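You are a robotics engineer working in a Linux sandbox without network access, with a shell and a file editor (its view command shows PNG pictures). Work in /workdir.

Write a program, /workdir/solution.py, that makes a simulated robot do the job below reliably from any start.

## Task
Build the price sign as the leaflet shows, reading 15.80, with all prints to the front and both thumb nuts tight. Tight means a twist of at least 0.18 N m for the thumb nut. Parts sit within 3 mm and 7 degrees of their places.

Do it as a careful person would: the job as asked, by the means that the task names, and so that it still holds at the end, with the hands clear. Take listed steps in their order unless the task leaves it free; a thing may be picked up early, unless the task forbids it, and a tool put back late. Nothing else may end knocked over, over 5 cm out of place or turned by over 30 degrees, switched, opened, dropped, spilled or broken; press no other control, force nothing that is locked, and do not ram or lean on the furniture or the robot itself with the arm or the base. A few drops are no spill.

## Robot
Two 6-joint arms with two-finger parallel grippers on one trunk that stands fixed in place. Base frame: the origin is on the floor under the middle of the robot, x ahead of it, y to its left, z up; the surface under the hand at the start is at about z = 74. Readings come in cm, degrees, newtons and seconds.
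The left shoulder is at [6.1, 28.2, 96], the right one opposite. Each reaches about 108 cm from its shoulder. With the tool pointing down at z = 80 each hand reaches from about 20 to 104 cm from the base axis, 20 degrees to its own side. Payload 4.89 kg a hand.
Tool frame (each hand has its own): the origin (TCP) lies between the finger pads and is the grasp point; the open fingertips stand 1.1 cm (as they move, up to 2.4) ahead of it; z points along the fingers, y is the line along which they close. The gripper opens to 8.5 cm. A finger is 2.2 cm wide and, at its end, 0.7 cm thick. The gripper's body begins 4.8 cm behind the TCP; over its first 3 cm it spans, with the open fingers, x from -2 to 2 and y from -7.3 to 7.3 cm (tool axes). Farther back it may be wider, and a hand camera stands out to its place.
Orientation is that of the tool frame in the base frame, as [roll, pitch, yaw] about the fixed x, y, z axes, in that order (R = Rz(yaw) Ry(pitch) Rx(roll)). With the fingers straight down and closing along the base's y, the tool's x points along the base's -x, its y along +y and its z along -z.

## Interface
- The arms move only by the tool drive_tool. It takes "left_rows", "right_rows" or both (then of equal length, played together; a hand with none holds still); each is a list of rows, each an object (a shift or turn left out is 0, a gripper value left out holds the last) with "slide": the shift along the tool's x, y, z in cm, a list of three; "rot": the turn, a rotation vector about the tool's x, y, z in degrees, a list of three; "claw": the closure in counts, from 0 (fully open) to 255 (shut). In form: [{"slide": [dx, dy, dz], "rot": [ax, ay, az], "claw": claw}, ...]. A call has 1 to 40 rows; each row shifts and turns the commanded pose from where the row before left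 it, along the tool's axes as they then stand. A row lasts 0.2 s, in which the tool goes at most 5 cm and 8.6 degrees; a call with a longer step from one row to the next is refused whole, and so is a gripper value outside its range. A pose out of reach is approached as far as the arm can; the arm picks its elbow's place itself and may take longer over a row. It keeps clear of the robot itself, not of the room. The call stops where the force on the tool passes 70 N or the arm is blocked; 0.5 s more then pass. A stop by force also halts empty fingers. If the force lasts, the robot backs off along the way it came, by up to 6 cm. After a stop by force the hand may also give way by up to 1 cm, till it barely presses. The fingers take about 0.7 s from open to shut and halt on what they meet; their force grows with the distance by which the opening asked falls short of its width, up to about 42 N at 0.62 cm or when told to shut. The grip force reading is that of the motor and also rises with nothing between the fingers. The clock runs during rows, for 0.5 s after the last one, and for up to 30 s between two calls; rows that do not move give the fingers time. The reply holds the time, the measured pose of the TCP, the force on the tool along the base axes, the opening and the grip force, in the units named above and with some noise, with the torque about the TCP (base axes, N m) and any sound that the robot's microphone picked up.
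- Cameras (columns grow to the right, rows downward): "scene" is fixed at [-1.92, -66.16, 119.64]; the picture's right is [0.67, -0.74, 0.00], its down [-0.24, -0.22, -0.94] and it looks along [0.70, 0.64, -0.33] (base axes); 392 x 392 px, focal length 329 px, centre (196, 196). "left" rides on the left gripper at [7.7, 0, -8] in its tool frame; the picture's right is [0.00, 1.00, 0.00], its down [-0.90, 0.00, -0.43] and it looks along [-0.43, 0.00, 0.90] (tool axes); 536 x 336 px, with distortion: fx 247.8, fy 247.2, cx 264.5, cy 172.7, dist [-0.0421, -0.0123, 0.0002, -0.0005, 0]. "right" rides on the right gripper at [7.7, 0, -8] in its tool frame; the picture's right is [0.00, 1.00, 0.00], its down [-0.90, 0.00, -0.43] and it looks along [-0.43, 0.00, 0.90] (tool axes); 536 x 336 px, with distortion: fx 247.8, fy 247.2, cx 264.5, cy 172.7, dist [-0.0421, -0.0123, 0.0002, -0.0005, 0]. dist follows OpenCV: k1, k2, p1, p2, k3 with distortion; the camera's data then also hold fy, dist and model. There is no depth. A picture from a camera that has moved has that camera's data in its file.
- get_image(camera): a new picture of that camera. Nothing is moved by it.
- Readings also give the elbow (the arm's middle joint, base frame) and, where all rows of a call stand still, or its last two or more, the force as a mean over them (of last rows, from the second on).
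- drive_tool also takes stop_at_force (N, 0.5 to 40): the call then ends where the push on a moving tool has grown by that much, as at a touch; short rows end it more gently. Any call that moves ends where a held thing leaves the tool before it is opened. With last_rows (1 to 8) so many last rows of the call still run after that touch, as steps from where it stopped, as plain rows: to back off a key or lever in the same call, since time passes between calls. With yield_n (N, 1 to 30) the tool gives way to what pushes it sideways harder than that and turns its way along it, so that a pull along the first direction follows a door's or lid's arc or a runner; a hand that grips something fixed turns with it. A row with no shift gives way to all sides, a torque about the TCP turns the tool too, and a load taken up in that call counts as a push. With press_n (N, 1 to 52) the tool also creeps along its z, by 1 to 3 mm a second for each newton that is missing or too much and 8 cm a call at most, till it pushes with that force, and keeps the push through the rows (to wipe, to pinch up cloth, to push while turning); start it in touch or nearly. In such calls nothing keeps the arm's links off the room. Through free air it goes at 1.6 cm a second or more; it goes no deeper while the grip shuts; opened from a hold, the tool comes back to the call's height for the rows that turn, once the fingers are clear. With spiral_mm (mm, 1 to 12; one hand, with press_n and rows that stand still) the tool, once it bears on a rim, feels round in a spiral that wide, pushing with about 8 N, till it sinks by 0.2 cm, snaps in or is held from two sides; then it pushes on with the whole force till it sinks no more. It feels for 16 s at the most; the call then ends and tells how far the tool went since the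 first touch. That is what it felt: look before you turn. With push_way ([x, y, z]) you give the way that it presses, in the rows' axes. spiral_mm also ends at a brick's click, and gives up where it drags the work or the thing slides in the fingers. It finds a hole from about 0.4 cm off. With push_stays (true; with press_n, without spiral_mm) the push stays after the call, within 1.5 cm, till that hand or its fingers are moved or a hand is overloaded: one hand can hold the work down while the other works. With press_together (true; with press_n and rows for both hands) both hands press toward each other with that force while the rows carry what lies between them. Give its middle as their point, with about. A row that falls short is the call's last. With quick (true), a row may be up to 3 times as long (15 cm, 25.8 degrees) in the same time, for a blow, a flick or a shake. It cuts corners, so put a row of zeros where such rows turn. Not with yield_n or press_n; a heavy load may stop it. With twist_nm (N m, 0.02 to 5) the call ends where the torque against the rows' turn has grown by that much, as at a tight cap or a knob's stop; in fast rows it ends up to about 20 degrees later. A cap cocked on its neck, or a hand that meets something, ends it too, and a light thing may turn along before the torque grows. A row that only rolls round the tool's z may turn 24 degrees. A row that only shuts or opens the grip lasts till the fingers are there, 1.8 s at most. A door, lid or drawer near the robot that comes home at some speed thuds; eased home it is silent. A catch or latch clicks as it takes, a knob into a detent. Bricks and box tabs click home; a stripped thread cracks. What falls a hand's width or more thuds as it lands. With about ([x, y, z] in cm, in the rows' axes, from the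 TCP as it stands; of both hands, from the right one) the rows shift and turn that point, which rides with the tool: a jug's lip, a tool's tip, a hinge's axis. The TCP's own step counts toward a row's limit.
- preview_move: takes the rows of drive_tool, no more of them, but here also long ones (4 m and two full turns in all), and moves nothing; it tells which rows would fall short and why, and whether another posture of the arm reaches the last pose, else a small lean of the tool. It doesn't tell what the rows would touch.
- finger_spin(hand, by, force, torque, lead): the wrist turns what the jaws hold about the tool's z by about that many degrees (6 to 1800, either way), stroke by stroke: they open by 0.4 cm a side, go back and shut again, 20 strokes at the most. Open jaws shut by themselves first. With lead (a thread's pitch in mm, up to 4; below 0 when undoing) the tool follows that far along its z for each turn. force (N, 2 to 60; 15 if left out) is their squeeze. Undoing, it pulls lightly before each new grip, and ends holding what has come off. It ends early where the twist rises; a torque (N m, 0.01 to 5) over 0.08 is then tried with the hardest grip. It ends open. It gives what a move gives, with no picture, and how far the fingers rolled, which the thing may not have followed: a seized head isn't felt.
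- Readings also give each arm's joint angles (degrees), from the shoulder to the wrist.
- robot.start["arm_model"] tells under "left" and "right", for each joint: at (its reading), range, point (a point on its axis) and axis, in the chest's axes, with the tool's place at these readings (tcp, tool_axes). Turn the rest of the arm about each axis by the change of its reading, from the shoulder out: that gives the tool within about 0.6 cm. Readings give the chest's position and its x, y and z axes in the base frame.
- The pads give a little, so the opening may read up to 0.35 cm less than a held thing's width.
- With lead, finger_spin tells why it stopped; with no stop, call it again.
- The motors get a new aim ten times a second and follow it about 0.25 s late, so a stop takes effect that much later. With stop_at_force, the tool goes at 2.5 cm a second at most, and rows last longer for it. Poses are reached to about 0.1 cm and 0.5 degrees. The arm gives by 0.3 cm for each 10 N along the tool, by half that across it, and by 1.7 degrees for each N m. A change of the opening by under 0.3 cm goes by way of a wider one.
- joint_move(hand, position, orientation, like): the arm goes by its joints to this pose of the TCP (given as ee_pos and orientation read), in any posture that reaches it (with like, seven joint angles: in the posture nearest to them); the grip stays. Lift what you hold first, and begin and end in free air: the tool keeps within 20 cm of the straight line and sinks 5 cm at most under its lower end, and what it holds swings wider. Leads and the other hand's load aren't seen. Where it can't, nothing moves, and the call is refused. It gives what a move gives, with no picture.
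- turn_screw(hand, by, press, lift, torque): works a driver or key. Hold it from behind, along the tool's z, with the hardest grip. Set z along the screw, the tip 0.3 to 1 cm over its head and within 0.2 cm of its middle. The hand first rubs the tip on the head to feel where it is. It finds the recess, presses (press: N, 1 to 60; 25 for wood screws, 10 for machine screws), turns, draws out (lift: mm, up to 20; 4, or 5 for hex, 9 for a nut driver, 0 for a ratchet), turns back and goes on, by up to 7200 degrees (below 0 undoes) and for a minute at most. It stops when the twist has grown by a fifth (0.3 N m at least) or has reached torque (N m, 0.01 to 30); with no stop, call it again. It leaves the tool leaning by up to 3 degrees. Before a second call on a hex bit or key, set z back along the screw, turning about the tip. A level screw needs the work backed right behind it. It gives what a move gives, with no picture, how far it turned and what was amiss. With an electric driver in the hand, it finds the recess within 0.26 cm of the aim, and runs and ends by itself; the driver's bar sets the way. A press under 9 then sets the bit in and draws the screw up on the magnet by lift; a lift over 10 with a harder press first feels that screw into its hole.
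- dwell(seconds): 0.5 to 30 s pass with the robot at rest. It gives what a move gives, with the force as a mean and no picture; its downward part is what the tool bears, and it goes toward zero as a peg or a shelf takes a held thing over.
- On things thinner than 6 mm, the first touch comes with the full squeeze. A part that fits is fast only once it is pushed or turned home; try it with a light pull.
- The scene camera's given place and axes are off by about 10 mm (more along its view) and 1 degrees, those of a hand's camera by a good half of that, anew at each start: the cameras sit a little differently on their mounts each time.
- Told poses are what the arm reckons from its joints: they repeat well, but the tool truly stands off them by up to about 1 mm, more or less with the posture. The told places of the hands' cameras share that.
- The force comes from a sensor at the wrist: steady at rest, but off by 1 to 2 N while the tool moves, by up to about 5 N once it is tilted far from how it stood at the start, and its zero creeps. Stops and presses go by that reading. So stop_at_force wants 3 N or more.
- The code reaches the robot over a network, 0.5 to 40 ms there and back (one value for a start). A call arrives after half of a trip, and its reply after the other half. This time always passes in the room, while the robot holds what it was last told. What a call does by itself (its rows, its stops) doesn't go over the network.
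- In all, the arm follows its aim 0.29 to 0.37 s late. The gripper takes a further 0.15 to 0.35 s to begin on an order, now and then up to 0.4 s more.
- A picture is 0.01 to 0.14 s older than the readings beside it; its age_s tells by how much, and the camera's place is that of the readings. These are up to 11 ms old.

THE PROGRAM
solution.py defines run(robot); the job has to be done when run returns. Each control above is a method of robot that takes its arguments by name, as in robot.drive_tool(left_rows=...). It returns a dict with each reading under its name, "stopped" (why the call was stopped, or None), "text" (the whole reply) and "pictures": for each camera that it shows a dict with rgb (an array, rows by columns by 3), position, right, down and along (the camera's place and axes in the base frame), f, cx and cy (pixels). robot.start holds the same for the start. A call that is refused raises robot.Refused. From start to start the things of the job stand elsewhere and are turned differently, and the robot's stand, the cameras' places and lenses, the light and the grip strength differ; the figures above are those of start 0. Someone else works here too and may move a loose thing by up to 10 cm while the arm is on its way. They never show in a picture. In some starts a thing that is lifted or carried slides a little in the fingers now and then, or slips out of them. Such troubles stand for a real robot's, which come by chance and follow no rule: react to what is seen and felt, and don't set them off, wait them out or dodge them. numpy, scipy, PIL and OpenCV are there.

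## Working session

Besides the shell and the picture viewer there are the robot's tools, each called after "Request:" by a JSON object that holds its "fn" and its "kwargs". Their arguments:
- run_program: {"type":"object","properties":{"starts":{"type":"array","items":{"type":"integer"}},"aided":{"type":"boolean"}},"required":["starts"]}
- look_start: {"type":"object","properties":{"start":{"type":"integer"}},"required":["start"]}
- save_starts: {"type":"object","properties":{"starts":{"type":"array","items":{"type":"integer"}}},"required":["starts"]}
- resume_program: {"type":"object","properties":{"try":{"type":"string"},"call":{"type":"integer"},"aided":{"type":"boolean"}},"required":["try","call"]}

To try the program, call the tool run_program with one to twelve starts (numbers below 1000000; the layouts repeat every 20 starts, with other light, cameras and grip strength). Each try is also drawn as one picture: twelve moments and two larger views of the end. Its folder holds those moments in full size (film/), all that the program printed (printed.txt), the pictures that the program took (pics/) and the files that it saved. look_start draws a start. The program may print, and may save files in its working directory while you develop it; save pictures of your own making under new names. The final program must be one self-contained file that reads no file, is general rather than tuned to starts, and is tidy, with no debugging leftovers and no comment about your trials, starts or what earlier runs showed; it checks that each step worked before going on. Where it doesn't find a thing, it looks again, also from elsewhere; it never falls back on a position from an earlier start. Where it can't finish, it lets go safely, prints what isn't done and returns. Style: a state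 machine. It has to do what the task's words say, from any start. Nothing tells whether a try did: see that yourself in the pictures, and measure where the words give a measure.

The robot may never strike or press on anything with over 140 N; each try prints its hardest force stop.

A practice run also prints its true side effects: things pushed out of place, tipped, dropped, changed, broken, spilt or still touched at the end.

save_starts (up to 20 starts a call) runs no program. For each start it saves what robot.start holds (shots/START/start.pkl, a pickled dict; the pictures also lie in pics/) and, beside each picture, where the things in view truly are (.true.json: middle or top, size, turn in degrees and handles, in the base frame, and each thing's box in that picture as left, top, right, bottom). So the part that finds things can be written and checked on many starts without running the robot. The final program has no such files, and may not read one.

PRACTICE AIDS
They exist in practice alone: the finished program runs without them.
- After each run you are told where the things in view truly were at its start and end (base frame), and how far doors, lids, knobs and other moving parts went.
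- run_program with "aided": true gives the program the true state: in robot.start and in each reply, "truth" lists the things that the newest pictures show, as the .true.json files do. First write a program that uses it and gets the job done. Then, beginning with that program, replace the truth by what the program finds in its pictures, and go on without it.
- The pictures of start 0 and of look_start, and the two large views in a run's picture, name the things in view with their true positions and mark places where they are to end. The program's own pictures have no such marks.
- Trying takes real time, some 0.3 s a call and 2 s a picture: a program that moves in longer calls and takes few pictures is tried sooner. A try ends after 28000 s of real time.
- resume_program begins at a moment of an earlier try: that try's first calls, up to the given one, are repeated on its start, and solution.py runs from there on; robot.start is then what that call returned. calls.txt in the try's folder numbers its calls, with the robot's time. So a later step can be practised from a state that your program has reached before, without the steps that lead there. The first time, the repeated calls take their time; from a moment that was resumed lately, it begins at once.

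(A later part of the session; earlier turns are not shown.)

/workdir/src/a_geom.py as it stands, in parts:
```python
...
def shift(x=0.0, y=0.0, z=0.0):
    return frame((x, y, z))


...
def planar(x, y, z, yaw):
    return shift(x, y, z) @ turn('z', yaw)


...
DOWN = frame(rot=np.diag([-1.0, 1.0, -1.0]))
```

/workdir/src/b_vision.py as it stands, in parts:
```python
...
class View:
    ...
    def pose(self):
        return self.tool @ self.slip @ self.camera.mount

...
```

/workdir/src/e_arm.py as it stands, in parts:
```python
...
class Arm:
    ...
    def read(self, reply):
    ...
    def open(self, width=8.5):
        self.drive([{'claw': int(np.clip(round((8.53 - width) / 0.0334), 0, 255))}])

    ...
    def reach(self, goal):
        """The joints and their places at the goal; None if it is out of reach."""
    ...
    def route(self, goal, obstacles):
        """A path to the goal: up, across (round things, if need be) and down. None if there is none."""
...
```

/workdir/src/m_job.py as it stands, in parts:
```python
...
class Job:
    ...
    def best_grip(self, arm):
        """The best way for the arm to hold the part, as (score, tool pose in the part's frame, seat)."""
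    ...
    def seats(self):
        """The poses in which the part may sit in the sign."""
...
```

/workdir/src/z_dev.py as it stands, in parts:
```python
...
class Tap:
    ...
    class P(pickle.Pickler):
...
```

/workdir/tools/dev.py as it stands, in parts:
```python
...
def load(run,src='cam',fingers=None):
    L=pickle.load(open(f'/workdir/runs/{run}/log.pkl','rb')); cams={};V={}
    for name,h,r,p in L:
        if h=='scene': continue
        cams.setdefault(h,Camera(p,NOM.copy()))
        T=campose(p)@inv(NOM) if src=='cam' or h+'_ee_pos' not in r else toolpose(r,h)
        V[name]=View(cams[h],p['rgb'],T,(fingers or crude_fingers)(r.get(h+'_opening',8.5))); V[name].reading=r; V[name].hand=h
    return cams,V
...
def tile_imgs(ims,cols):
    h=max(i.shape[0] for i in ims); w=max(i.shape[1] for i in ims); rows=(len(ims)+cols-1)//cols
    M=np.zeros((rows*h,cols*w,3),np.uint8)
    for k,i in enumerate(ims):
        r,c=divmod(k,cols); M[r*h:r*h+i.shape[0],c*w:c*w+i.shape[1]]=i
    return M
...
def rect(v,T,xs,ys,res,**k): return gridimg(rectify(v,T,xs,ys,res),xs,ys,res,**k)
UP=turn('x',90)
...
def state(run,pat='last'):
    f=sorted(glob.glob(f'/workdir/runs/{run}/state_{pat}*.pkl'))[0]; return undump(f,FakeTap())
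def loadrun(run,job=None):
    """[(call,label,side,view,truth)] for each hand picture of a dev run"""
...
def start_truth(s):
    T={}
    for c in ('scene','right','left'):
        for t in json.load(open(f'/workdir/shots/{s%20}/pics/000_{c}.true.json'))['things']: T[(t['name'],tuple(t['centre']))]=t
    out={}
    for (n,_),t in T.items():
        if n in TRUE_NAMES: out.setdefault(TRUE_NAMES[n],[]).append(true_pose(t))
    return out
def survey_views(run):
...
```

View /workdir/start0/pics/000_scene.png

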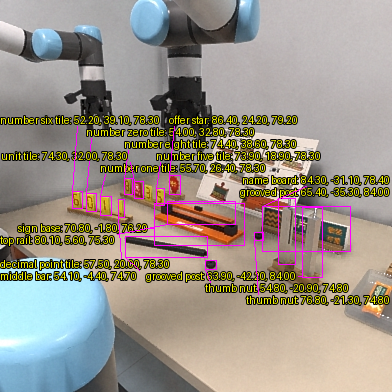

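Request:
{"fn": "run_program", "kwargs": {"starts": [1,2,3,5,6,7,15,17], "aided": true}}

```text
start 1: the program ran to its end; ended at 164 s after 107 calls; force stops 0; side effects: none; picture: runs/018_start1/film.png
truly, at the start (base frame, cm): sign base middle [64.1, -3.5, 76.2], turned -92.0 degrees; number one tile middle [45.8, 21.0, 78.3], turned -106.0 degrees; number five tile middle [64.2, 25.4, 78.3], turned -106.0 degrees; decimal point tile middle [44.0, 14.6, 78.3], turned -106.0 degrees; number eight tile middle [69.5, 44.5, 78.3], turned -106.0 degrees; number zero tile middle [47.6, 27.3, 78.3], turned -106.0 degrees; unit tile middle [67.8, 38.1, 78.3], turned -106.0 degrees; grooved post middle [54.9, -35.1, 84.0], turned -79.0 degrees; grooved post middle [56.3, -42.0, 84.0], turned 101.0 degrees; middle bar middle [49.5, -3.8, 74.7], turned 104.0 degrees; name board middle [69.7, -34.5, 78.4], turned -99.0 degrees; top rail middle [77.2, 6.2, 75.3], turned 111.0 degrees; offer star middle [80.4, 32.4, 79.2], turned -60.0 degrees; thumb nut middle [50.8, -21.9, 74.8], turned -37.0 degrees; thumb nut middle [60.8, -26.9, 74.8], turned -116.0 degrees; number six tile middle [49.4, 33.7, 78.3], turned -106.0 degrees
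truly, at the end (base frame, cm): sign base middle [64.1, -3.5, 76.2], turned -92.0 degrees; number one tile middle [64.5, 6.3, 79.1], turned -92.0 degrees; number five tile middle [64.3, 2.2, 79.1], turned -93.0 degrees; decimal point tile middle [64.2, -1.0, 79.1], turned -92.0 degrees; number eight tile middle [69.5, 44.5, 78.3], turned -106.0 degrees; number zero tile middle [47.6, 27.3, 78.3], turned -106.0 degrees; unit tile middle [67.8, 38.1, 78.3], turned -106.0 degrees; grooved post middle [54.9, -35.1, 84.0], turned -79.0 degrees; grooved post middle [56.3, -42.0, 84.0], turned 101.0 degrees; middle bar middle [49.5, -3.8, 74.7], turned 104.0 degrees; name board middle [69.7, -34.5, 78.4], turned -99.0 degrees; top rail middle [77.2, 6.2, 75.3], turned 111.0 degrees; offer star middle [80.4, 32.4, 79.2], turned -60.0 degrees; thumb nut middle [50.8, -21.9, 74.8], turned -37.0 degrees; thumb nut middle [60.8, -26.9, 74.8], turned -116.0 degrees; number six tile middle [49.4, 33.7, 78.3], turned -106.0 degrees
CRASH find 8 AttributeError: 'NoneType' object has no attribute 'pose'
calls 107 pictures 37 real 105 own 4 clock 164.0

start 2: the program ran to its end; ended at 872 s after 353 calls; force stops 0; side effects: none; picture: runs/018_start2/film.png
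truly, at the start (base frame, cm): sign base middle [59.4, -0.4, 76.2], turned -97.0 degrees; number one tile middle [57.3, 32.7, 78.3], turned -90.0 degrees; number five tile middle [64.9, 22.3, 78.3], turned -90.0 degrees; decimal point tile middle [57.2, 26.1, 78.3], turned -90.0 degrees; number eight tile middle [64.8, 42.1, 78.3], turned -90.0 degrees; number zero tile middle [57.3, 39.3, 78.3], turned -90.0 degrees; unit tile middle [64.9, 35.5, 78.3], turned -90.0 degrees; grooved post middle [57.4, -31.6, 84.0], turned -98.0 degrees; grooved post middle [56.5, -38.5, 84.0], turned 82.0 degrees; middle bar middle [47.1, -15.3, 74.7], turned -101.0 degrees; name board middle [80.7, -29.1, 78.4], turned -100.0 degrees; top rail middle [71.1, 0.4, 75.3], turned -94.0 degrees; offer star middle [83.0, 18.0, 79.2], turned -95.0 degrees; thumb nut middle [61.6, -22.4, 74.8], turned 124.0 degrees; thumb nut middle [78.9, -12.1, 74.8], turned 10.0 degrees; number six tile middle [57.3, 45.9, 78.3], turned -90.0 degrees
truly, at the end (base frame, cm): sign base middle [59.4, -0.4, 76.2], turned -97.0 degrees; number one tile middle [60.6, 9.4, 79.1], turned -97.0 degrees; number five tile middle [60.1, 5.3, 79.1], turned -97.0 degrees; decimal point tile middle [59.6, 2.1, 79.1], turned -97.0 degrees; number eight tile middle [59.3, -1.0, 79.1], turned -97.0 degrees; number zero tile middle [58.8, -5.1, 79.1], turned -97.0 degrees; unit tile middle [58.3, -9.6, 79.1], turned -97.0 degrees; grooved post middle [61.0, 12.8, 84.8], turned -99.0 degrees; grooved post middle [57.8, -13.6, 84.8], turned 81.0 degrees; middle bar middle [59.4, -0.4, 83.5], turned -97.0 degrees; name board middle [59.4, -0.3, 87.8], turned -97.0 degrees; top rail middle [59.5, -0.3, 92.9], turned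 -97.0 degrees; offer star middle [59.5, -0.4, 97.2], turned -97.0 degrees; thumb nut middle [57.8, -13.6, 93.6], turned 43.0 degrees; thumb nut middle [61.0, 12.8, 93.6], turned 42.0 degrees; number three tile middle [64.9, 28.9, 78.3], turned -90.0 degrees
calls 353 pictures 114 real 653 own 12 clock 872.2

start 3: the program ran to its end; ended at 894 s after 367 calls; force stops 0; side effects: none; picture: runs/018_start3/film.png
truly, at the start (base frame, cm): sign base middle [59.7, 0.3, 76.2], turned -91.0 degrees; number one tile middle [45.1, 28.6, 78.3], turned -91.0 degrees; number five tile middle [63.3, 24.3, 78.3], turned -85.0 degrees; decimal point tile middle [45.0, 22.0, 78.3], turned -91.0 degrees; number eight tile middle [61.7, 44.0, 78.3], turned -85.0 degrees; number zero tile middle [45.3, 35.2, 78.3], turned -91.0 degrees; unit tile middle [62.3, 37.5, 78.3], turned -85.0 degrees; grooved post middle [51.5, -34.4, 84.0], turned -102.0 degrees; grooved post middle [50.1, -41.3, 84.0], turned 78.0 degrees; middle bar middle [42.0, -15.7, 74.7], turned 43.0 degrees; name board middle [76.2, -34.2, 78.4], turned -101.0 degrees; top rail middle [76.4, 2.2, 75.3], turned 70.0 degrees; offer star middle [86.8, 24.9, 79.2], turned -105.0 degrees; thumb nut middle [58.8, -24.6, 74.8], turned -100.0 degrees; thumb nut middle [65.0, -22.8, 74.8], turned -45.0 degrees; number three tile middle [62.8, 30.9, 78.3], turned -85.0 degrees
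truly, at the end (base frame, cm): sign base middle [59.7, 0.3, 76.2], turned -91.0 degrees; number one tile middle [59.9, 10.2, 79.1], turned -91.0 degrees; number five tile middle [59.8, 6.1, 79.1], turned -92.0 degrees; decimal point tile middle [59.7, 2.9, 79.1], turned -91.0 degrees; number eight tile middle [59.7, -0.3, 79.1], turned -91.0 degrees; number zero tile middle [59.6, -4.4, 79.1], turned -91.0 degrees; unit tile middle [59.5, -8.9, 79.1], turned -91.0 degrees; grooved post middle [60.0, 13.6, 84.8], turned -94.0 degrees; grooved post middle [59.4, -13.0, 84.8], turned 86.0 degrees; middle bar middle [59.7, 0.4, 83.5], turned 89.0 degrees; name board middle [59.7, 0.2, 87.8], turned -91.0 degrees; top rail middle [59.7, 0.4, 92.9], turned 89.0 degrees; offer star middle [59.7, 0.4, 97.2], turned -91.0 degrees; thumb nut middle [59.4, -13.0, 93.6], turned -132.0 degrees; thumb nut middle [60.0, 13.6, 93.6], turned -135.0 degrees; post holder middle [50.8, -37.9, 75.5], turned -102.0 degrees
EVENT 318 release nut a placed post a  room [0.05 0.09 0.06] own [-0.09  0.05  0.06] dyaw -3 ([60.0, 13.6, 84.8], -94.0, 0, [75.6, 94.0]) open 4.11 []
EVENT 345 release nut b placed post b  room [-0.04  0.1  -0.01] own [ 0.1   0.04 -0.01] dyaw -3 ([59.4, -13.0, 84.8], 86.0, 0, [75.6, 94.0]) open 4.11 []
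calls 367 pictures 114 real 639 own 10 clock 894.2

start 5: the program ran to its end; ended at 143 s after 91 calls; force stops 0; side effects: ps point is still touched; picture: runs/018_start5/film.png
truly, at the start (base frame, cm): sign base middle [67.5, -1.2, 76.2], turned -83.0 degrees; number one tile middle [51.9, 30.0, 78.3], turned -59.0 degrees; number five tile middle [66.8, 21.9, 78.3], turned -98.0 degrees; decimal point tile middle [55.3, 24.3, 78.3], turned -59.0 degrees; number eight tile middle [69.4, 41.5, 78.3], turned -98.0 degrees; number zero tile middle [48.6, 35.7, 78.3], turned -59.0 degrees; unit tile middle [68.5, 35.0, 78.3], turned -98.0 degrees; grooved post middle [67.2, -37.9, 84.0], turned -114.0 degrees; grooved post middle [64.3, -44.3, 84.0], turned 66.0 degrees; middle bar middle [44.8, 0.2, 74.7], turned -165.0 degrees; name board middle [82.2, -34.0, 78.4], turned -97.0 degrees; top rail middle [79.0, -1.1, 75.3], turned 82.0 degrees; offer star middle [80.4, 27.4, 79.2], turned -124.0 degrees; thumb nut middle [54.7, -16.7, 74.8], turned -156.0 degrees; thumb nut middle [61.2, -24.7, 74.8], turned -103.0 degrees; number three tile middle [67.6, 28.5, 78.3], turned -98.0 degrees
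truly, at the end (base frame, cm): sign base middle [67.5, -1.2, 76.2], turned -83.0 degrees; number one tile middle [66.3, 8.6, 79.1], turned -83.0 degrees; number five tile middle [66.8, 4.5, 79.1], turned -84.0 degrees; decimal point tile middle [55.3, 24.3, 81.3], turned -55.0 degrees; number eight tile middle [69.4, 41.5, 78.3], turned -98.0 degrees; number zero tile middle [48.3, 35.9, 79.5], turned -59.0 degrees; unit tile middle [68.5, 35.0, 78.3], turned -98.0 degrees; grooved post middle [67.2, -37.9, 84.0], turned -114.0 degrees; grooved post middle [64.3, -44.3, 84.0], turned 66.0 degrees; middle bar middle [44.8, 0.2, 74.7], turned -165.0 degrees; name board middle [82.2, -34.0, 78.4], turned -97.0 degrees; top rail middle [79.0, -1.1, 75.3], turned 82.0 degrees; offer star middle [80.4, 27.4, 79.2], turned -124.0 degrees; thumb nut middle [54.7, -16.7, 74.8], turned -156.0 degrees; thumb nut middle [61.2, -24.7, 74.8], turned -103.0 degrees; near tile holder middle [50.3, 32.8, 76.6], turned -59.0 degrees
EVENT 91 align . lifted 0  room [-0.3  0.2  1.2] own [-0.33 -0.15  1.2 ] dyaw 0 ([48.3, 35.9, 79.5], -59.0, 7, [75.8, 83.1]) open 0.81 []
CRASH align . <run_path>.Trouble: event
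calls 91 pictures 34 real 84 own 2 clock 142.7

start 6: the program ran to its end; ended at 121 s after 81 calls; force stops 0; side effects: none; picture: runs/018_start6/film.png
truly, at the start (base frame, cm): sign base middle [63.0, 4.1, 76.2], turned -82.0 degrees; number one tile middle [44.9, 34.4, 78.3], turned -115.0 degrees; number five tile middle [59.7, 29.5, 78.3], turned -106.0 degrees; decimal point tile middle [42.1, 28.5, 78.3], turned -115.0 degrees; number eight tile middle [65.2, 48.5, 78.3], turned -106.0 degrees; number zero tile middle [47.7, 40.4, 78.3], turned -115.0 degrees; unit tile middle [63.4, 42.2, 78.3], turned -106.0 degrees; grooved post middle [39.2, -19.5, 84.0], turned -84.0 degrees; grooved post middle [39.9, -26.5, 84.0], turned 96.0 degrees; middle bar middle [43.8, 3.9, 74.7], turned 138.0 degrees; name board middle [73.2, -31.0, 78.4], turned -105.0 degrees; top rail middle [76.1, 12.4, 75.3], turned -83.0 degrees; offer star middle [76.7, 36.5, 79.2], turned -57.0 degrees; thumb nut middle [55.8, -22.5, 74.8], turned 48.0 degrees; thumb nut middle [56.5, -16.7, 74.8], turned -71.0 degrees; number six tile middle [50.5, 46.4, 78.3], turned -115.0 degrees
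truly, at the end (base frame, cm): sign base middle [63.0, 4.1, 76.2], turned -82.0 degrees; number one tile middle [61.5, 13.8, 79.1], turned -81.0 degrees; number five tile middle [62.1, 9.8, 79.1], turned -82.0 degrees; decimal point tile middle [42.1, 28.5, 78.3], turned -115.0 degrees; number eight tile middle [65.2, 48.5, 78.3], turned -106.0 degrees; number zero tile middle [47.7, 40.4, 78.3], turned -115.0 degrees; unit tile middle [63.4, 42.2, 78.3], turned -106.0 degrees; grooved post middle [39.2, -19.5, 84.0], turned -84.0 degrees; grooved post middle [39.9, -26.5, 84.0], turned 96.0 degrees; middle bar middle [43.8, 3.9, 74.7], turned 138.0 degrees; name board middle [73.2, -31.0, 78.4], turned -105.0 degrees; top rail middle [76.1, 12.4, 75.3], turned -83.0 degrees; offer star middle [76.7, 36.5, 79.2], turned -57.0 degrees; thumb nut middle [55.8, -22.5, 74.8], turned 48.0 degrees; thumb nut middle [56.5, -16.7, 74.8], turned -71.0 degrees; near tile holder middle [46.3, 37.4, 75.0], turned -115.0 degrees
CRASH pick . <run_path>.Trouble: the right arm has no free way to [42.1 28.5 85.8]
calls 81 pictures 31 real 76 own 3 clock 120.6

start 7: the program ran to its end; ended at 899 s after 369 calls; force stops 0; side effects: none; picture: runs/018_start7/film.png
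truly, at the start (base frame, cm): sign base middle [61.3, 7.3, 76.2], turned -90.0 degrees; number one tile middle [41.6, 30.1, 78.3], turned -91.0 degrees; number five tile middle [65.4, 31.3, 78.3], turned -87.0 degrees; decimal point tile middle [41.5, 23.5, 78.3], turned -91.0 degrees; number eight tile middle [64.4, 51.1, 78.3], turned -87.0 degrees; number zero tile middle [41.7, 36.7, 78.3], turned -91.0 degrees; unit tile middle [64.8, 44.5, 78.3], turned -87.0 degrees; grooved post middle [44.6, -26.3, 84.0], turned -67.0 degrees; grooved post middle [47.3, -32.8, 84.0], turned 113.0 degrees; middle bar middle [43.6, 5.8, 74.7], turned -63.0 degrees; name board middle [77.9, -26.0, 78.4], turned -91.0 degrees; top rail middle [76.8, 16.2, 75.3], turned -68.0 degrees; offer star middle [80.5, 39.8, 79.2], turned -89.0 degrees; thumb nut middle [71.5, -3.4, 74.8], turned 21.0 degrees; thumb nut middle [79.3, -8.3, 74.8], turned 30.0 degrees; number three tile middle [65.1, 37.9, 78.3], turned -87.0 degrees
truly, at the end (base frame, cm): sign base middle [61.3, 7.3, 76.2], turned -90.0 degrees; number one tile middle [61.2, 17.1, 79.1], turned -89.0 degrees; number five tile middle [61.2, 13.0, 79.1], turned -90.0 degrees; decimal point tile middle [61.2, 9.8, 79.1], turned -90.0 degrees; number eight tile middle [61.2, 6.7, 79.1], turned -90.0 degrees; number zero tile middle [61.3, 2.6, 79.1], turned -89.0 degrees; unit tile middle [61.3, -2.0, 79.1], turned -90.0 degrees; grooved post middle [61.2, 20.6, 84.8], turned -92.0 degrees; grooved post middle [61.3, -6.0, 84.8], turned 88.0 degrees; middle bar middle [61.3, 7.3, 83.5], turned -90.0 degrees; name board middle [61.3, 7.3, 87.8], turned -90.0 degrees; top rail middle [61.4, 7.2, 92.9], turned 90.0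 degrees; offer star middle [61.6, 7.3, 97.2], turned -90.0 degrees; thumb nut middle [61.2, 20.6, 93.6], turned 50.0 degrees; thumb nut middle [61.3, -6.0, 93.6], turned 52.0 degrees; number three tile middle [65.1, 37.9, 78.3], turned -87.0 degrees
EVENT 320 pick nut b above nut b  room [-1.1   9.22  0.01] own [3.65 8.54 0.01] dyaw 0 ([78.2, 0.9, 74.8], 29.0, 0, [74.0, 75.6]) open 5.02 []
EVENT 369 release star placed star  room [ 0.23 -0.04 -0.02] own [ 0.05  0.23 -0.02] dyaw 0 ([61.6, 7.3, 97.2], -90.0, 3, [92.8, 101.6]) open 2.01 []
calls 369 pictures 116 real 621 own 7 clock 898.8

start 15: the program ran to its end; ended at 878 s after 358 calls; force stops 0; side effects: none; picture: runs/018_start15/film.png
truly, at the start (base frame, cm): sign base middle [57.1, 7.7, 76.2], turned -81.0 degrees; number one tile middle [36.9, 29.4, 78.3], turned -112.0 degrees; number five tile middle [64.0, 33.4, 78.3], turned -92.0 degrees; decimal point tile middle [34.4, 23.2, 78.3], turned -112.0 degrees; number eight tile middle [64.8, 53.2, 78.3], turned -92.0 degrees; number zero tile middle [39.4, 35.5, 78.3], turned -112.0 degrees; unit tile middle [64.6, 46.6, 78.3], turned -92.0 degrees; grooved post middle [47.9, -29.2, 84.0], turned -53.0 degrees; grooved post middle [52.1, -34.8, 84.0], turned 127.0 degrees; middle bar middle [36.5, 3.5, 74.7], turned -84.0 degrees; name board middle [73.1, -24.6, 78.4], turned -71.0 degrees; top rail middle [73.4, 8.1, 75.3], turned 66.0 degrees; offer star middle [77.6, 37.6, 79.2], turned -75.0 degrees; thumb nut middle [43.0, -1.3, 74.8], turned -33.0 degrees; thumb nut middle [53.9, -11.9, 74.8], turned -166.0 degrees; number three tile middle [64.3, 40.0, 78.3], turned -92.0 degrees
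truly, at the end (base frame, cm): sign base middle [57.1, 7.7, 76.2], turned -81.0 degrees; number one tile middle [55.5, 17.4, 79.1], turned -81.0 degrees; number five tile middle [56.1, 13.4, 79.1], turned -81.0 degrees; decimal point tile middle [56.6, 10.2, 79.1], turned -81.0 degrees; number eight tile middle [57.1, 7.1, 79.1], turned -81.0 degrees; number zero tile middle [57.8, 3.0, 79.1], turned -81.0 degrees; unit tile middle [58.4, -1.4, 79.1], turned -81.0 degrees; grooved post middle [55.0, 20.8, 84.8], turned -83.0 degrees; grooved post middle [59.1, -5.4, 84.8], turned 97.0 degrees; middle bar middle [57.0, 7.7, 83.5], turned -81.0 degrees; name board middle [57.0, 7.7, 87.8], turned -81.0 degrees; top rail middle [57.1, 7.8, 92.9], turned 99.0 degrees; offer star middle [57.1, 7.7, 97.2], turned -81.0 degrees; thumb nut middle [55.0, 20.8, 93.6], turned -122.0 degrees; thumb nut middle [59.1, -5.4, 93.6], turned -119.0 degrees; crisp bar middle [56.5, -46.4, 75.8], turned -88.0 degrees
EVENT 307 release nut a placed post a  room [-0.01 -0.02 -0.02] own [ 0.02 -0.02 -0.02] dyaw -3 ([55.0, 20.8, 84.8], -84.0, 0, [75.6, 94.0]) open 4.11 []
calls 358 pictures 114 real 648 own 12 clock 878.4

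start 17: the program ran to its end; ended at 77 s after 48 calls; force stops 0; side effects: ps one is still touched; picture: runs/018_start17/film.png
truly, at the start (base frame, cm): sign base middle [47.5, 4.5, 76.2], turned 177.0 degrees; number one tile middle [51.1, 25.1, 78.3], turned -62.0 degrees; number five tile middle [69.0, 16.8, 78.3], turned -90.0 degrees; decimal point tile middle [54.2, 19.3, 78.3], turned -62.0 degrees; number eight tile middle [68.9, 36.6, 78.3], turned -90.0 degrees; number zero tile middle [48.1, 31.0, 78.3], turned -62.0 degrees; unit tile middle [69.0, 30.0, 78.3], turned -90.0 degrees; grooved post middle [58.6, -33.8, 84.0], turned -80.0 degrees; grooved post middle [59.8, -40.7, 84.0], turned 100.0 degrees; middle bar middle [43.7, -17.6, 74.7], turned 96.0 degrees; name board middle [82.8, -30.4, 78.4], turned -94.0 degrees; top rail middle [77.3, -1.8, 75.3], turned 62.0 degrees; offer star middle [79.1, 30.0, 79.2], turned -105.0 degrees; thumb nut middle [61.7, -20.8, 74.8], turned -107.0 degrees; thumb nut middle [65.0, -27.1, 74.8], turned -46.0 degrees; number three tile middle [69.0, 23.4, 78.3], turned -90.0 degrees
truly, at the end (base frame, cm): sign base middle [47.5, 4.5, 76.2], turned 177.0 degrees; number one tile middle [57.4, 4.1, 82.0], turned 177.0 degrees; number five tile middle [69.0, 16.8, 78.3], turned -90.0 degrees; decimal point tile middle [54.3, 19.3, 78.3], turned -62.0 degrees; number eight tile middle [68.9, 36.6, 78.3], turned -90.0 degrees; number zero tile middle [48.1, 31.0, 78.3], turned -62.0 degrees; unit tile middle [69.0, 30.0, 78.3], turned -90.0 degrees; grooved post middle [58.6, -33.8, 84.0], turned -80.0 degrees; grooved post middle [59.8, -40.7, 84.0], turned 100.0 degrees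; middle bar middle [43.7, -17.6, 74.7], turned 96.0 degrees; name board middle [82.8, -30.4, 78.4], turned -94.0 degrees; top rail middle [77.3, -1.8, 75.3], turned 62.0 degrees; offer star middle [79.1, 30.0, 79.2], turned -105.0 degrees; thumb nut middle [61.7, -20.8, 74.8], turned -107.0 degrees; thumb nut middle [65.0, -27.1, 74.8], turned -46.0 degrees; number three tile middle [69.0, 23.4, 78.3], turned -90.0 degrees
EVENT 48 align 1 carried 1 held room [-0.02 -0.06 -0.32] own [ 0.01  0.06 -0.32] dyaw 0 ([57.4, 4.1, 82.0], 177.0, 0, [78.4, 85.5]) open 0.87 []
CRASH align 1 <run_path>.Trouble: event
calls 48 pictures 21 real 48 own 2 clock 77.3
```

```bash
cd /workdir
tail -22 runs/018_start6/notes.txt | cut -c1-200; grep -h edges runs/018_*/notes.txt; cat > tools/t13.py <<'E'
exec(open('/workdir/tools/dev.py').read())
job=state('018_start6','last')
for side in job.arms:
    r=job.best_grip(job.arms[side]); print(side,r[0],r[2:],job.arms[side].chain.points[0], job.arms[side].chain.axes[0])
arm=job.arms['left']; job.arm=arm; part=job.part
for flip in (0,180):
    T=part.pose@planar(0,0,7,flip)@DOWN; th=arm.reach(T); print(flip, None if th is None else (th[0],th[1]))
    T=job.seats()[0]@planar(0,0,7,flip)@DOWN; th=arm.reach(T); print(' seat',flip, None if th is None else (th[0]))
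print(arm.chain.range)
E
python tools/t13.py
```

```text
    base [ 63.01   4.    74.02  -0.19  -0.03 -81.56] (296, 0.97) [0.03 0.   0.02]
[73] 102s insert 5
    stopped stopped in row 22 (l [0.2 0.3 0.2] [-0.03  0.    0.02] [-0.04 -0.01  0.04 -0.01  0.13  0.06]
[74] 107s release 5
[77] 110s choose 5
[78] 114s find .
    found [  42.12   28.5    74.8    -0.01    0.04 -115.76] (21, 0.62) ([42.1, 28.5, 78.3], -115.0, 0, [74.8, 81.8])
[80] 119s pick .
    grip right [  2.25   1.34   0.   180.  ]
Traceback (most recent call last):
  File "solution.py", line 1313, in run
    job.advance()
    ~~~~~~~~~~~^^
  File "solution.py", line 966, in advance
    self.state = getattr(self, self.state)()
                 ~~~~~~~~~~~~~~~~~~~~~~~~~^^
  File "solution.py", line 1133, in pick
    arm.travel(shift(z=rise) @ part.pose @ hold, self.obstacles())
    ~~~~~~~~~~^^^^^^^^^^^^^^^^^^^^^^^^^^^^^^^^^^^^^^^^^^^^^^^^^^^^
  File "solution.py", line 771, in travel
    raise Trouble(f'the {self.side} arm has no free way to {np.round(goal[:3, 3], 1)}')
<run_path>.Trouble: the right arm has no free way to [42.1 28.5 85.8]
    edges 108.0 56.6
    self.edges = [Edges(v, b, [o for o in list(free) + list(others) if o is not b], spacing)
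    edges 97.6 67.0
    edges 109.2 58.2
    edges 107.6 58.6
    edges 107.2 58.6
    edges 105.2 56.2
    edges 103.2 62.2
    edges 108.4 67.4
left 2.7333147474822512 (0, np.float64(3.5586612812808096), np.float64(1.3417723426748327), 0, 180) [ 6.01 42.01 95.99] [ 0.  0. -1.]
right 2.9413455494168135 (0, np.float64(2.247610812503515), np.float64(1.3417723426748327), 0, 180) [  6.01 -41.99  95.99] [0. 0. 1.]
0 (array([   0.22 ,    5.339,  140.156,  145.497,   90.037, -115.532]), array([[  6.01 ,  42.01 ,  95.99 ],
       [  5.953,  28.214,  95.99 ],
       [  9.959,  41.29 , 138.302],
       [ 32.166,  41.211, 106.   ],
       [ 32.119,  28.504, 106.   ],
       [ 42.118,  28.48 ,  96.006]]))
 seat 0 [ 20.434  35.135  92.43  127.409  89.879 -61.118]
180 (array([  0.212,   5.332, 140.164, 145.498,  90.037,  64.46 ]), array([[  6.01 ,  42.01 ,  95.99 ],
       [  5.955,  28.214,  95.99 ],
       [  9.954,  41.29 , 138.302],
       [ 32.16 ,  41.214, 106.   ],
       [ 32.115,  28.508, 106.   ],
       [ 42.114,  28.485,  96.006]]))
 seat 180 [ 20.434  35.129  92.442 127.414  89.879 118.882]
[[-167.  167.]
 [ -92.  109.]
 [  14.  161.]
 [ -63.  270.]
 [-167.  167.]
 [-172.  172.]]
```

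```bash
cd /workdir; grep -h "lifted" runs/018_start5/notes.txt runs/018_start2/notes.txt | cut -c1-100; cat > tools/t14.py <<'E'
exec(open('/workdir/tools/dev.py').read())
V=survey_views(sys.argv[1])
cv2.imwrite('v/a.png',tile_imgs([np.clip(v.rgb,0,255).astype(np.uint8)[...,::-1] for v in V],3))
E
python tools/t14.py 018_start5; python - <<'E'
import pickle,glob,json
for r in sorted(glob.glob('/workdir/runs/018_*/log.pkl')):
    L=pickle.load(open(r,'rb')); N={}
    for l in L:
        tr=l[4].get('truth')
        if isinstance(tr,dict): tr=tr['things']
        for t in tr or []: N.setdefault(t['name'],t)
    print(r[-18:],[(k,v['centre'],v['yaw'],v.get('size')) for k,v in N.items() if 'tile' not in k[-4:] and k not in('sign base','grooved post','middle bar','name board','top rail','offer star','thumb nut')])
E
```

```text
    lifted 0.87 26.2 [ 0.6  0.  -1. ] None
    lifted 0.87 25.9 [-0.3 -0.4 -0.9] None
    lifted 0.81 25.6 [-0.3  1.3 -3.3] None
    arm.look(); self.event('lifted')
    lifted 0.92 21.3 [0.6 0.3 0.2] None
    lifted 0.88 21.9 [0.1 0.1 0.3] None
    lifted 0.8 22.0 [ 0.   0.2 -0.8] None
    lifted 0.92 21.7 [-0.1 -0.2 -0.4] None
    lifted 0.92 21.8 [ 1.2  0.  -0.6] None
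    lifted 0.8 21.4 [1.2 0.3 0.1] None
    lifted 2.0 22.0 [-0.2  0.8 -1. ] None
    lifted 2.0 21.3 [ 0.5  0.2 -1.4] None
    lifted 1.8 21.9 [ 0.6  0.5 -0.9] None
    lifted 0.4 17.5 [ 0.3  0.2 -0.4] None
    lifted 2.4 22.0 [ 0.4  0.3 -1.3] None
    lifted 2.6 22.0 [-0.4  0.3  0.1] None
    lifted 2.6 22.0 [-0.1  0.9 -0.1] None
    lifted 0.4 18.0 [ 1.1  1.1 -0.1] None
018_start1/log.pkl [('near tile holder', [46.7, 24.2, 75.0], -106.0, [26.0, 4.4, 2.0]), ('post holder', [55.6, -38.5, 75.5], -79.0, [12.0, 6.0, 3.0]), ('name board holder', [69.7, -34.5, 75.0], -99.0, [24.0, 4.4, 2.0]), ('leaflet', [96.1, -0.5, 87.3], -87.0, [42.0, 19.3, 26.5])]
18_start15/log.pkl [('crisp bar', [56.5, -46.4, 75.8], -88.0, [3.0, 12.5, 2.8]), ('post holder', [50.0, -32.0, 75.5], -53.0, [12.0, 6.0, 3.0]), ('name board holder', [73.1, -24.6, 75.0], -71.0, [24.0, 4.4, 2.0]), ('near tile holder', [38.2, 32.4, 75.0], -112.0, [26.0, 4.4, 2.0]), ('leaflet', [92.2, 15.4, 87.3], -90.0, [42.0, 19.3, 26.5]), ('far tile holder', [64.4, 43.3, 75.0], -92.0, [26.0, 4.4, 2.0]), ('star holder', [77.6, 37.6, 75.0], -75.0, [9.0, 4.4, 2.0])]
18_start17/log.pkl [('post holder', [59.2, -37.3, 75.5], -80.0, [12.0, 6.0, 3.0]), ('near tile holder', [49.6, 28.1, 75.0], -62.0, [26.0, 4.4, 2.0])]
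018_start2/log.pkl [('near tile holder', [57.3, 36.0, 75.0], -90.0, [26.0, 4.4, 2.0]), ('post holder', [56.9, -35.0, 75.5], -98.0, [12.0, 6.0, 3.0]), ('star holder', [83.0, 18.0, 75.0], -95.0, [9.0, 4.4, 2.0]), ('name board holder', [80.7, -29.1, 75.0], -100.0, [24.0, 4.4, 2.0])]
018_start3/log.pkl [('post holder', [50.8, -37.9, 75.5], -102.0, [12.0, 6.0, 3.0]), ('name board holder', [76.2, -34.2, 75.0], -101.0, [24.0, 4.4, 2.0]), ('leaflet', [95.4, -6.8, 87.3], -93.0, [42.0, 19.3, 26.5]), ('near tile holder', [45.3, 31.9, 75.0], -91.0, [26.0, 4.4, 2.0]), ('far tile holder', [62.6, 34.2, 75.0], -85.0, [26.0, 4.4, 2.0]), ('star holder', [86.8, 24.9, 75.0], -105.0, [9.0, 4.4, 2.0])]
018_start5/log.pkl [('post holder', [65.7, -41.1, 75.5], -114.0, [12.0, 6.0, 3.0]), ('leaflet', [97.4, -1.5, 87.3], -90.0, [42.0, 19.3, 26.5]), ('name board holder', [82.2, -34.0, 75.0], -97.0, [24.0, 4.4, 2.0]), ('near tile holder', [50.3, 32.8, 75.0], -59.0, [26.0, 4.4, 2.0]), ('far tile holder', [68.1, 31.7, 75.0], -98.0, [26.0, 4.4, 2.0]), ('star holder', [80.4, 27.4, 75.0], -124.0, [9.0, 4.4, 2.0])]
018_start6/log.pkl [('near tile holder', [46.3, 37.4, 75.0], -115.0, [26.0, 4.4, 2.0]), ('crisp bar', [56.5, -51.5, 75.8], -88.0, [3.0, 12.5, 2.8]), ('post holder', [39.6, -23.0, 75.5], -84.0, [12.0, 6.0, 3.0]), ('name board holder', [73.2, -31.0, 75.0], -105.0, [24.0, 4.4, 2.0]), ('leaflet', [92.4, 3.5, 87.3], -90.0, [42.0, 19.3, 26.5]), ('far tile holder', [62.5, 39.0, 75.0], -106.0, [26.0, 4.4, 2.0])]
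018_start7/log.pkl [('post holder', [46.0, -29.6, 75.5], -67.0, [12.0, 6.0, 3.0]), ('crisp bar', [61.5, -46.4, 75.8], -88.0, [3.0, 12.5, 2.8]), ('leaflet', [97.4, 8.5, 87.3], -90.0, [42.0, 19.3, 26.5]), ('near tile holder', [41.7, 33.4, 75.0], -91.0, [26.0, 4.4, 2.0]), ('far tile holder', [65.0, 41.2, 75.0], -87.0, [26.0, 4.4, 2.0]), ('name board holder', [77.9, -26.0, 75.0], -91.0, [24.0, 4.4, 2.0]), ('star holder', [80.5, 39.8, 75.0], -89.0, [9.0, 4.4, 2.0])]
```

View /workdir/v/a.png

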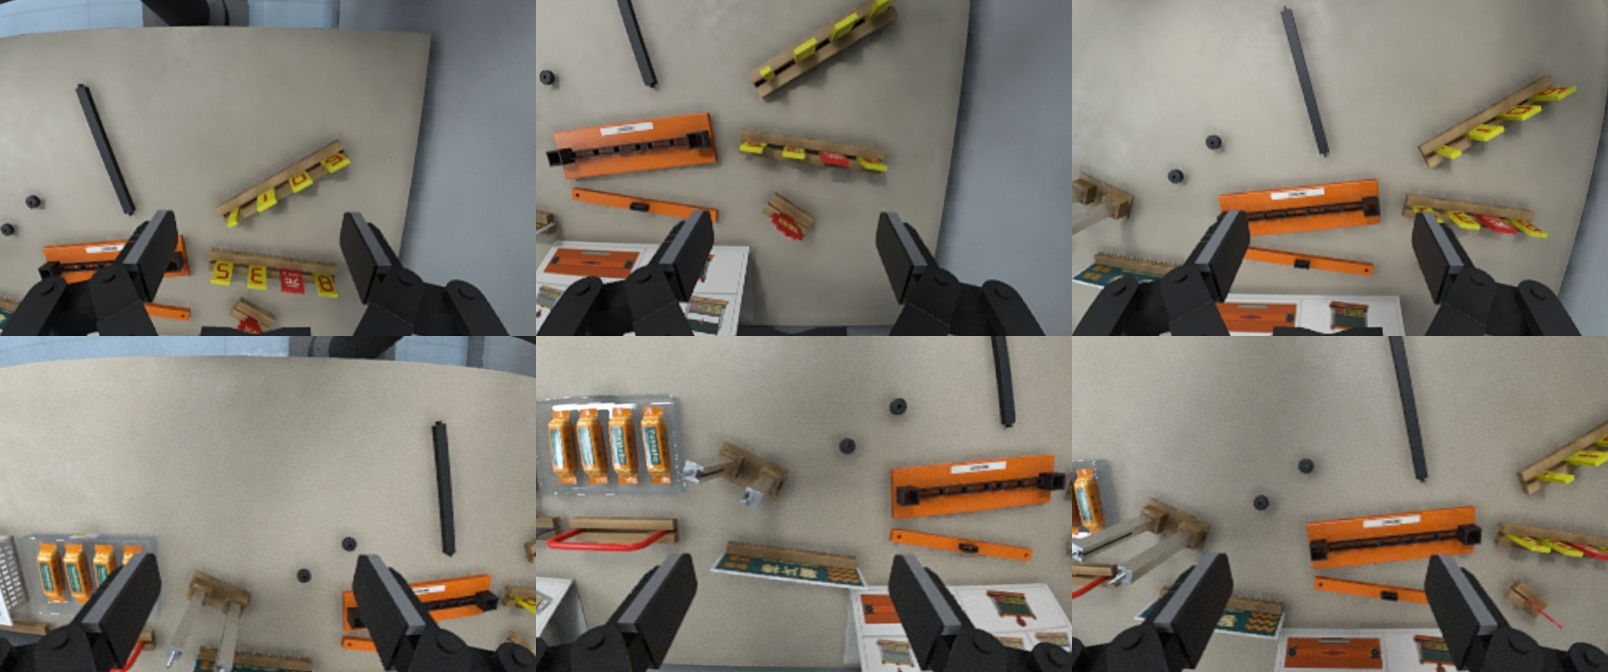

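```bash
cd /workdir; cat > tools/t15.py <<'E'
exec(open('/workdir/tools/dev.py').read())
ims=[]
for run in ('018_start2','018_start7'):
    s=int(run.split('start')[1]); T=start_truth(s); V=loadrun(run)
    v=[v for v in V if v.label=='find 1'][0]; R=T['1'][0]@shift(-3.3)
    ims.append(rect(v,R@shift(0,-.4,0)@UP,(-13,13),(0,7.5),30))
    v=[v for v in V if v.label=='find 5'][0]; R=T['unit'][0]@shift(3.3)
    ims.append(rect(v,R@shift(0,-.4,0)@UP,(-13,13),(0,7.5),30))
v=[v for v in V if v.label=='find star'][0]; a=rect(v,T['star'][0]@shift(0,-.2,0)@UP,(-5,5),(0,9),25)
v=[v for v in V if v.label=='find post a'][0]; P=max(T['post'],key=lambda p:p[1,3]); b=rect(v,P@shift(0,0,16),(-3,10),(-3,3),36)
ims.append(np.hstack([a[:216],b[:216]]))
v=[v for v in V if v.label=='find board'][0]; ims.append(rect(v,T['board'][0]@shift(0,-.2,0)@UP,(-13,13),(0,7.5),30))
cv2.imwrite('v/a.png',tile_imgs(ims,2))
E
python tools/t15.py
```

```text
(no output)
```

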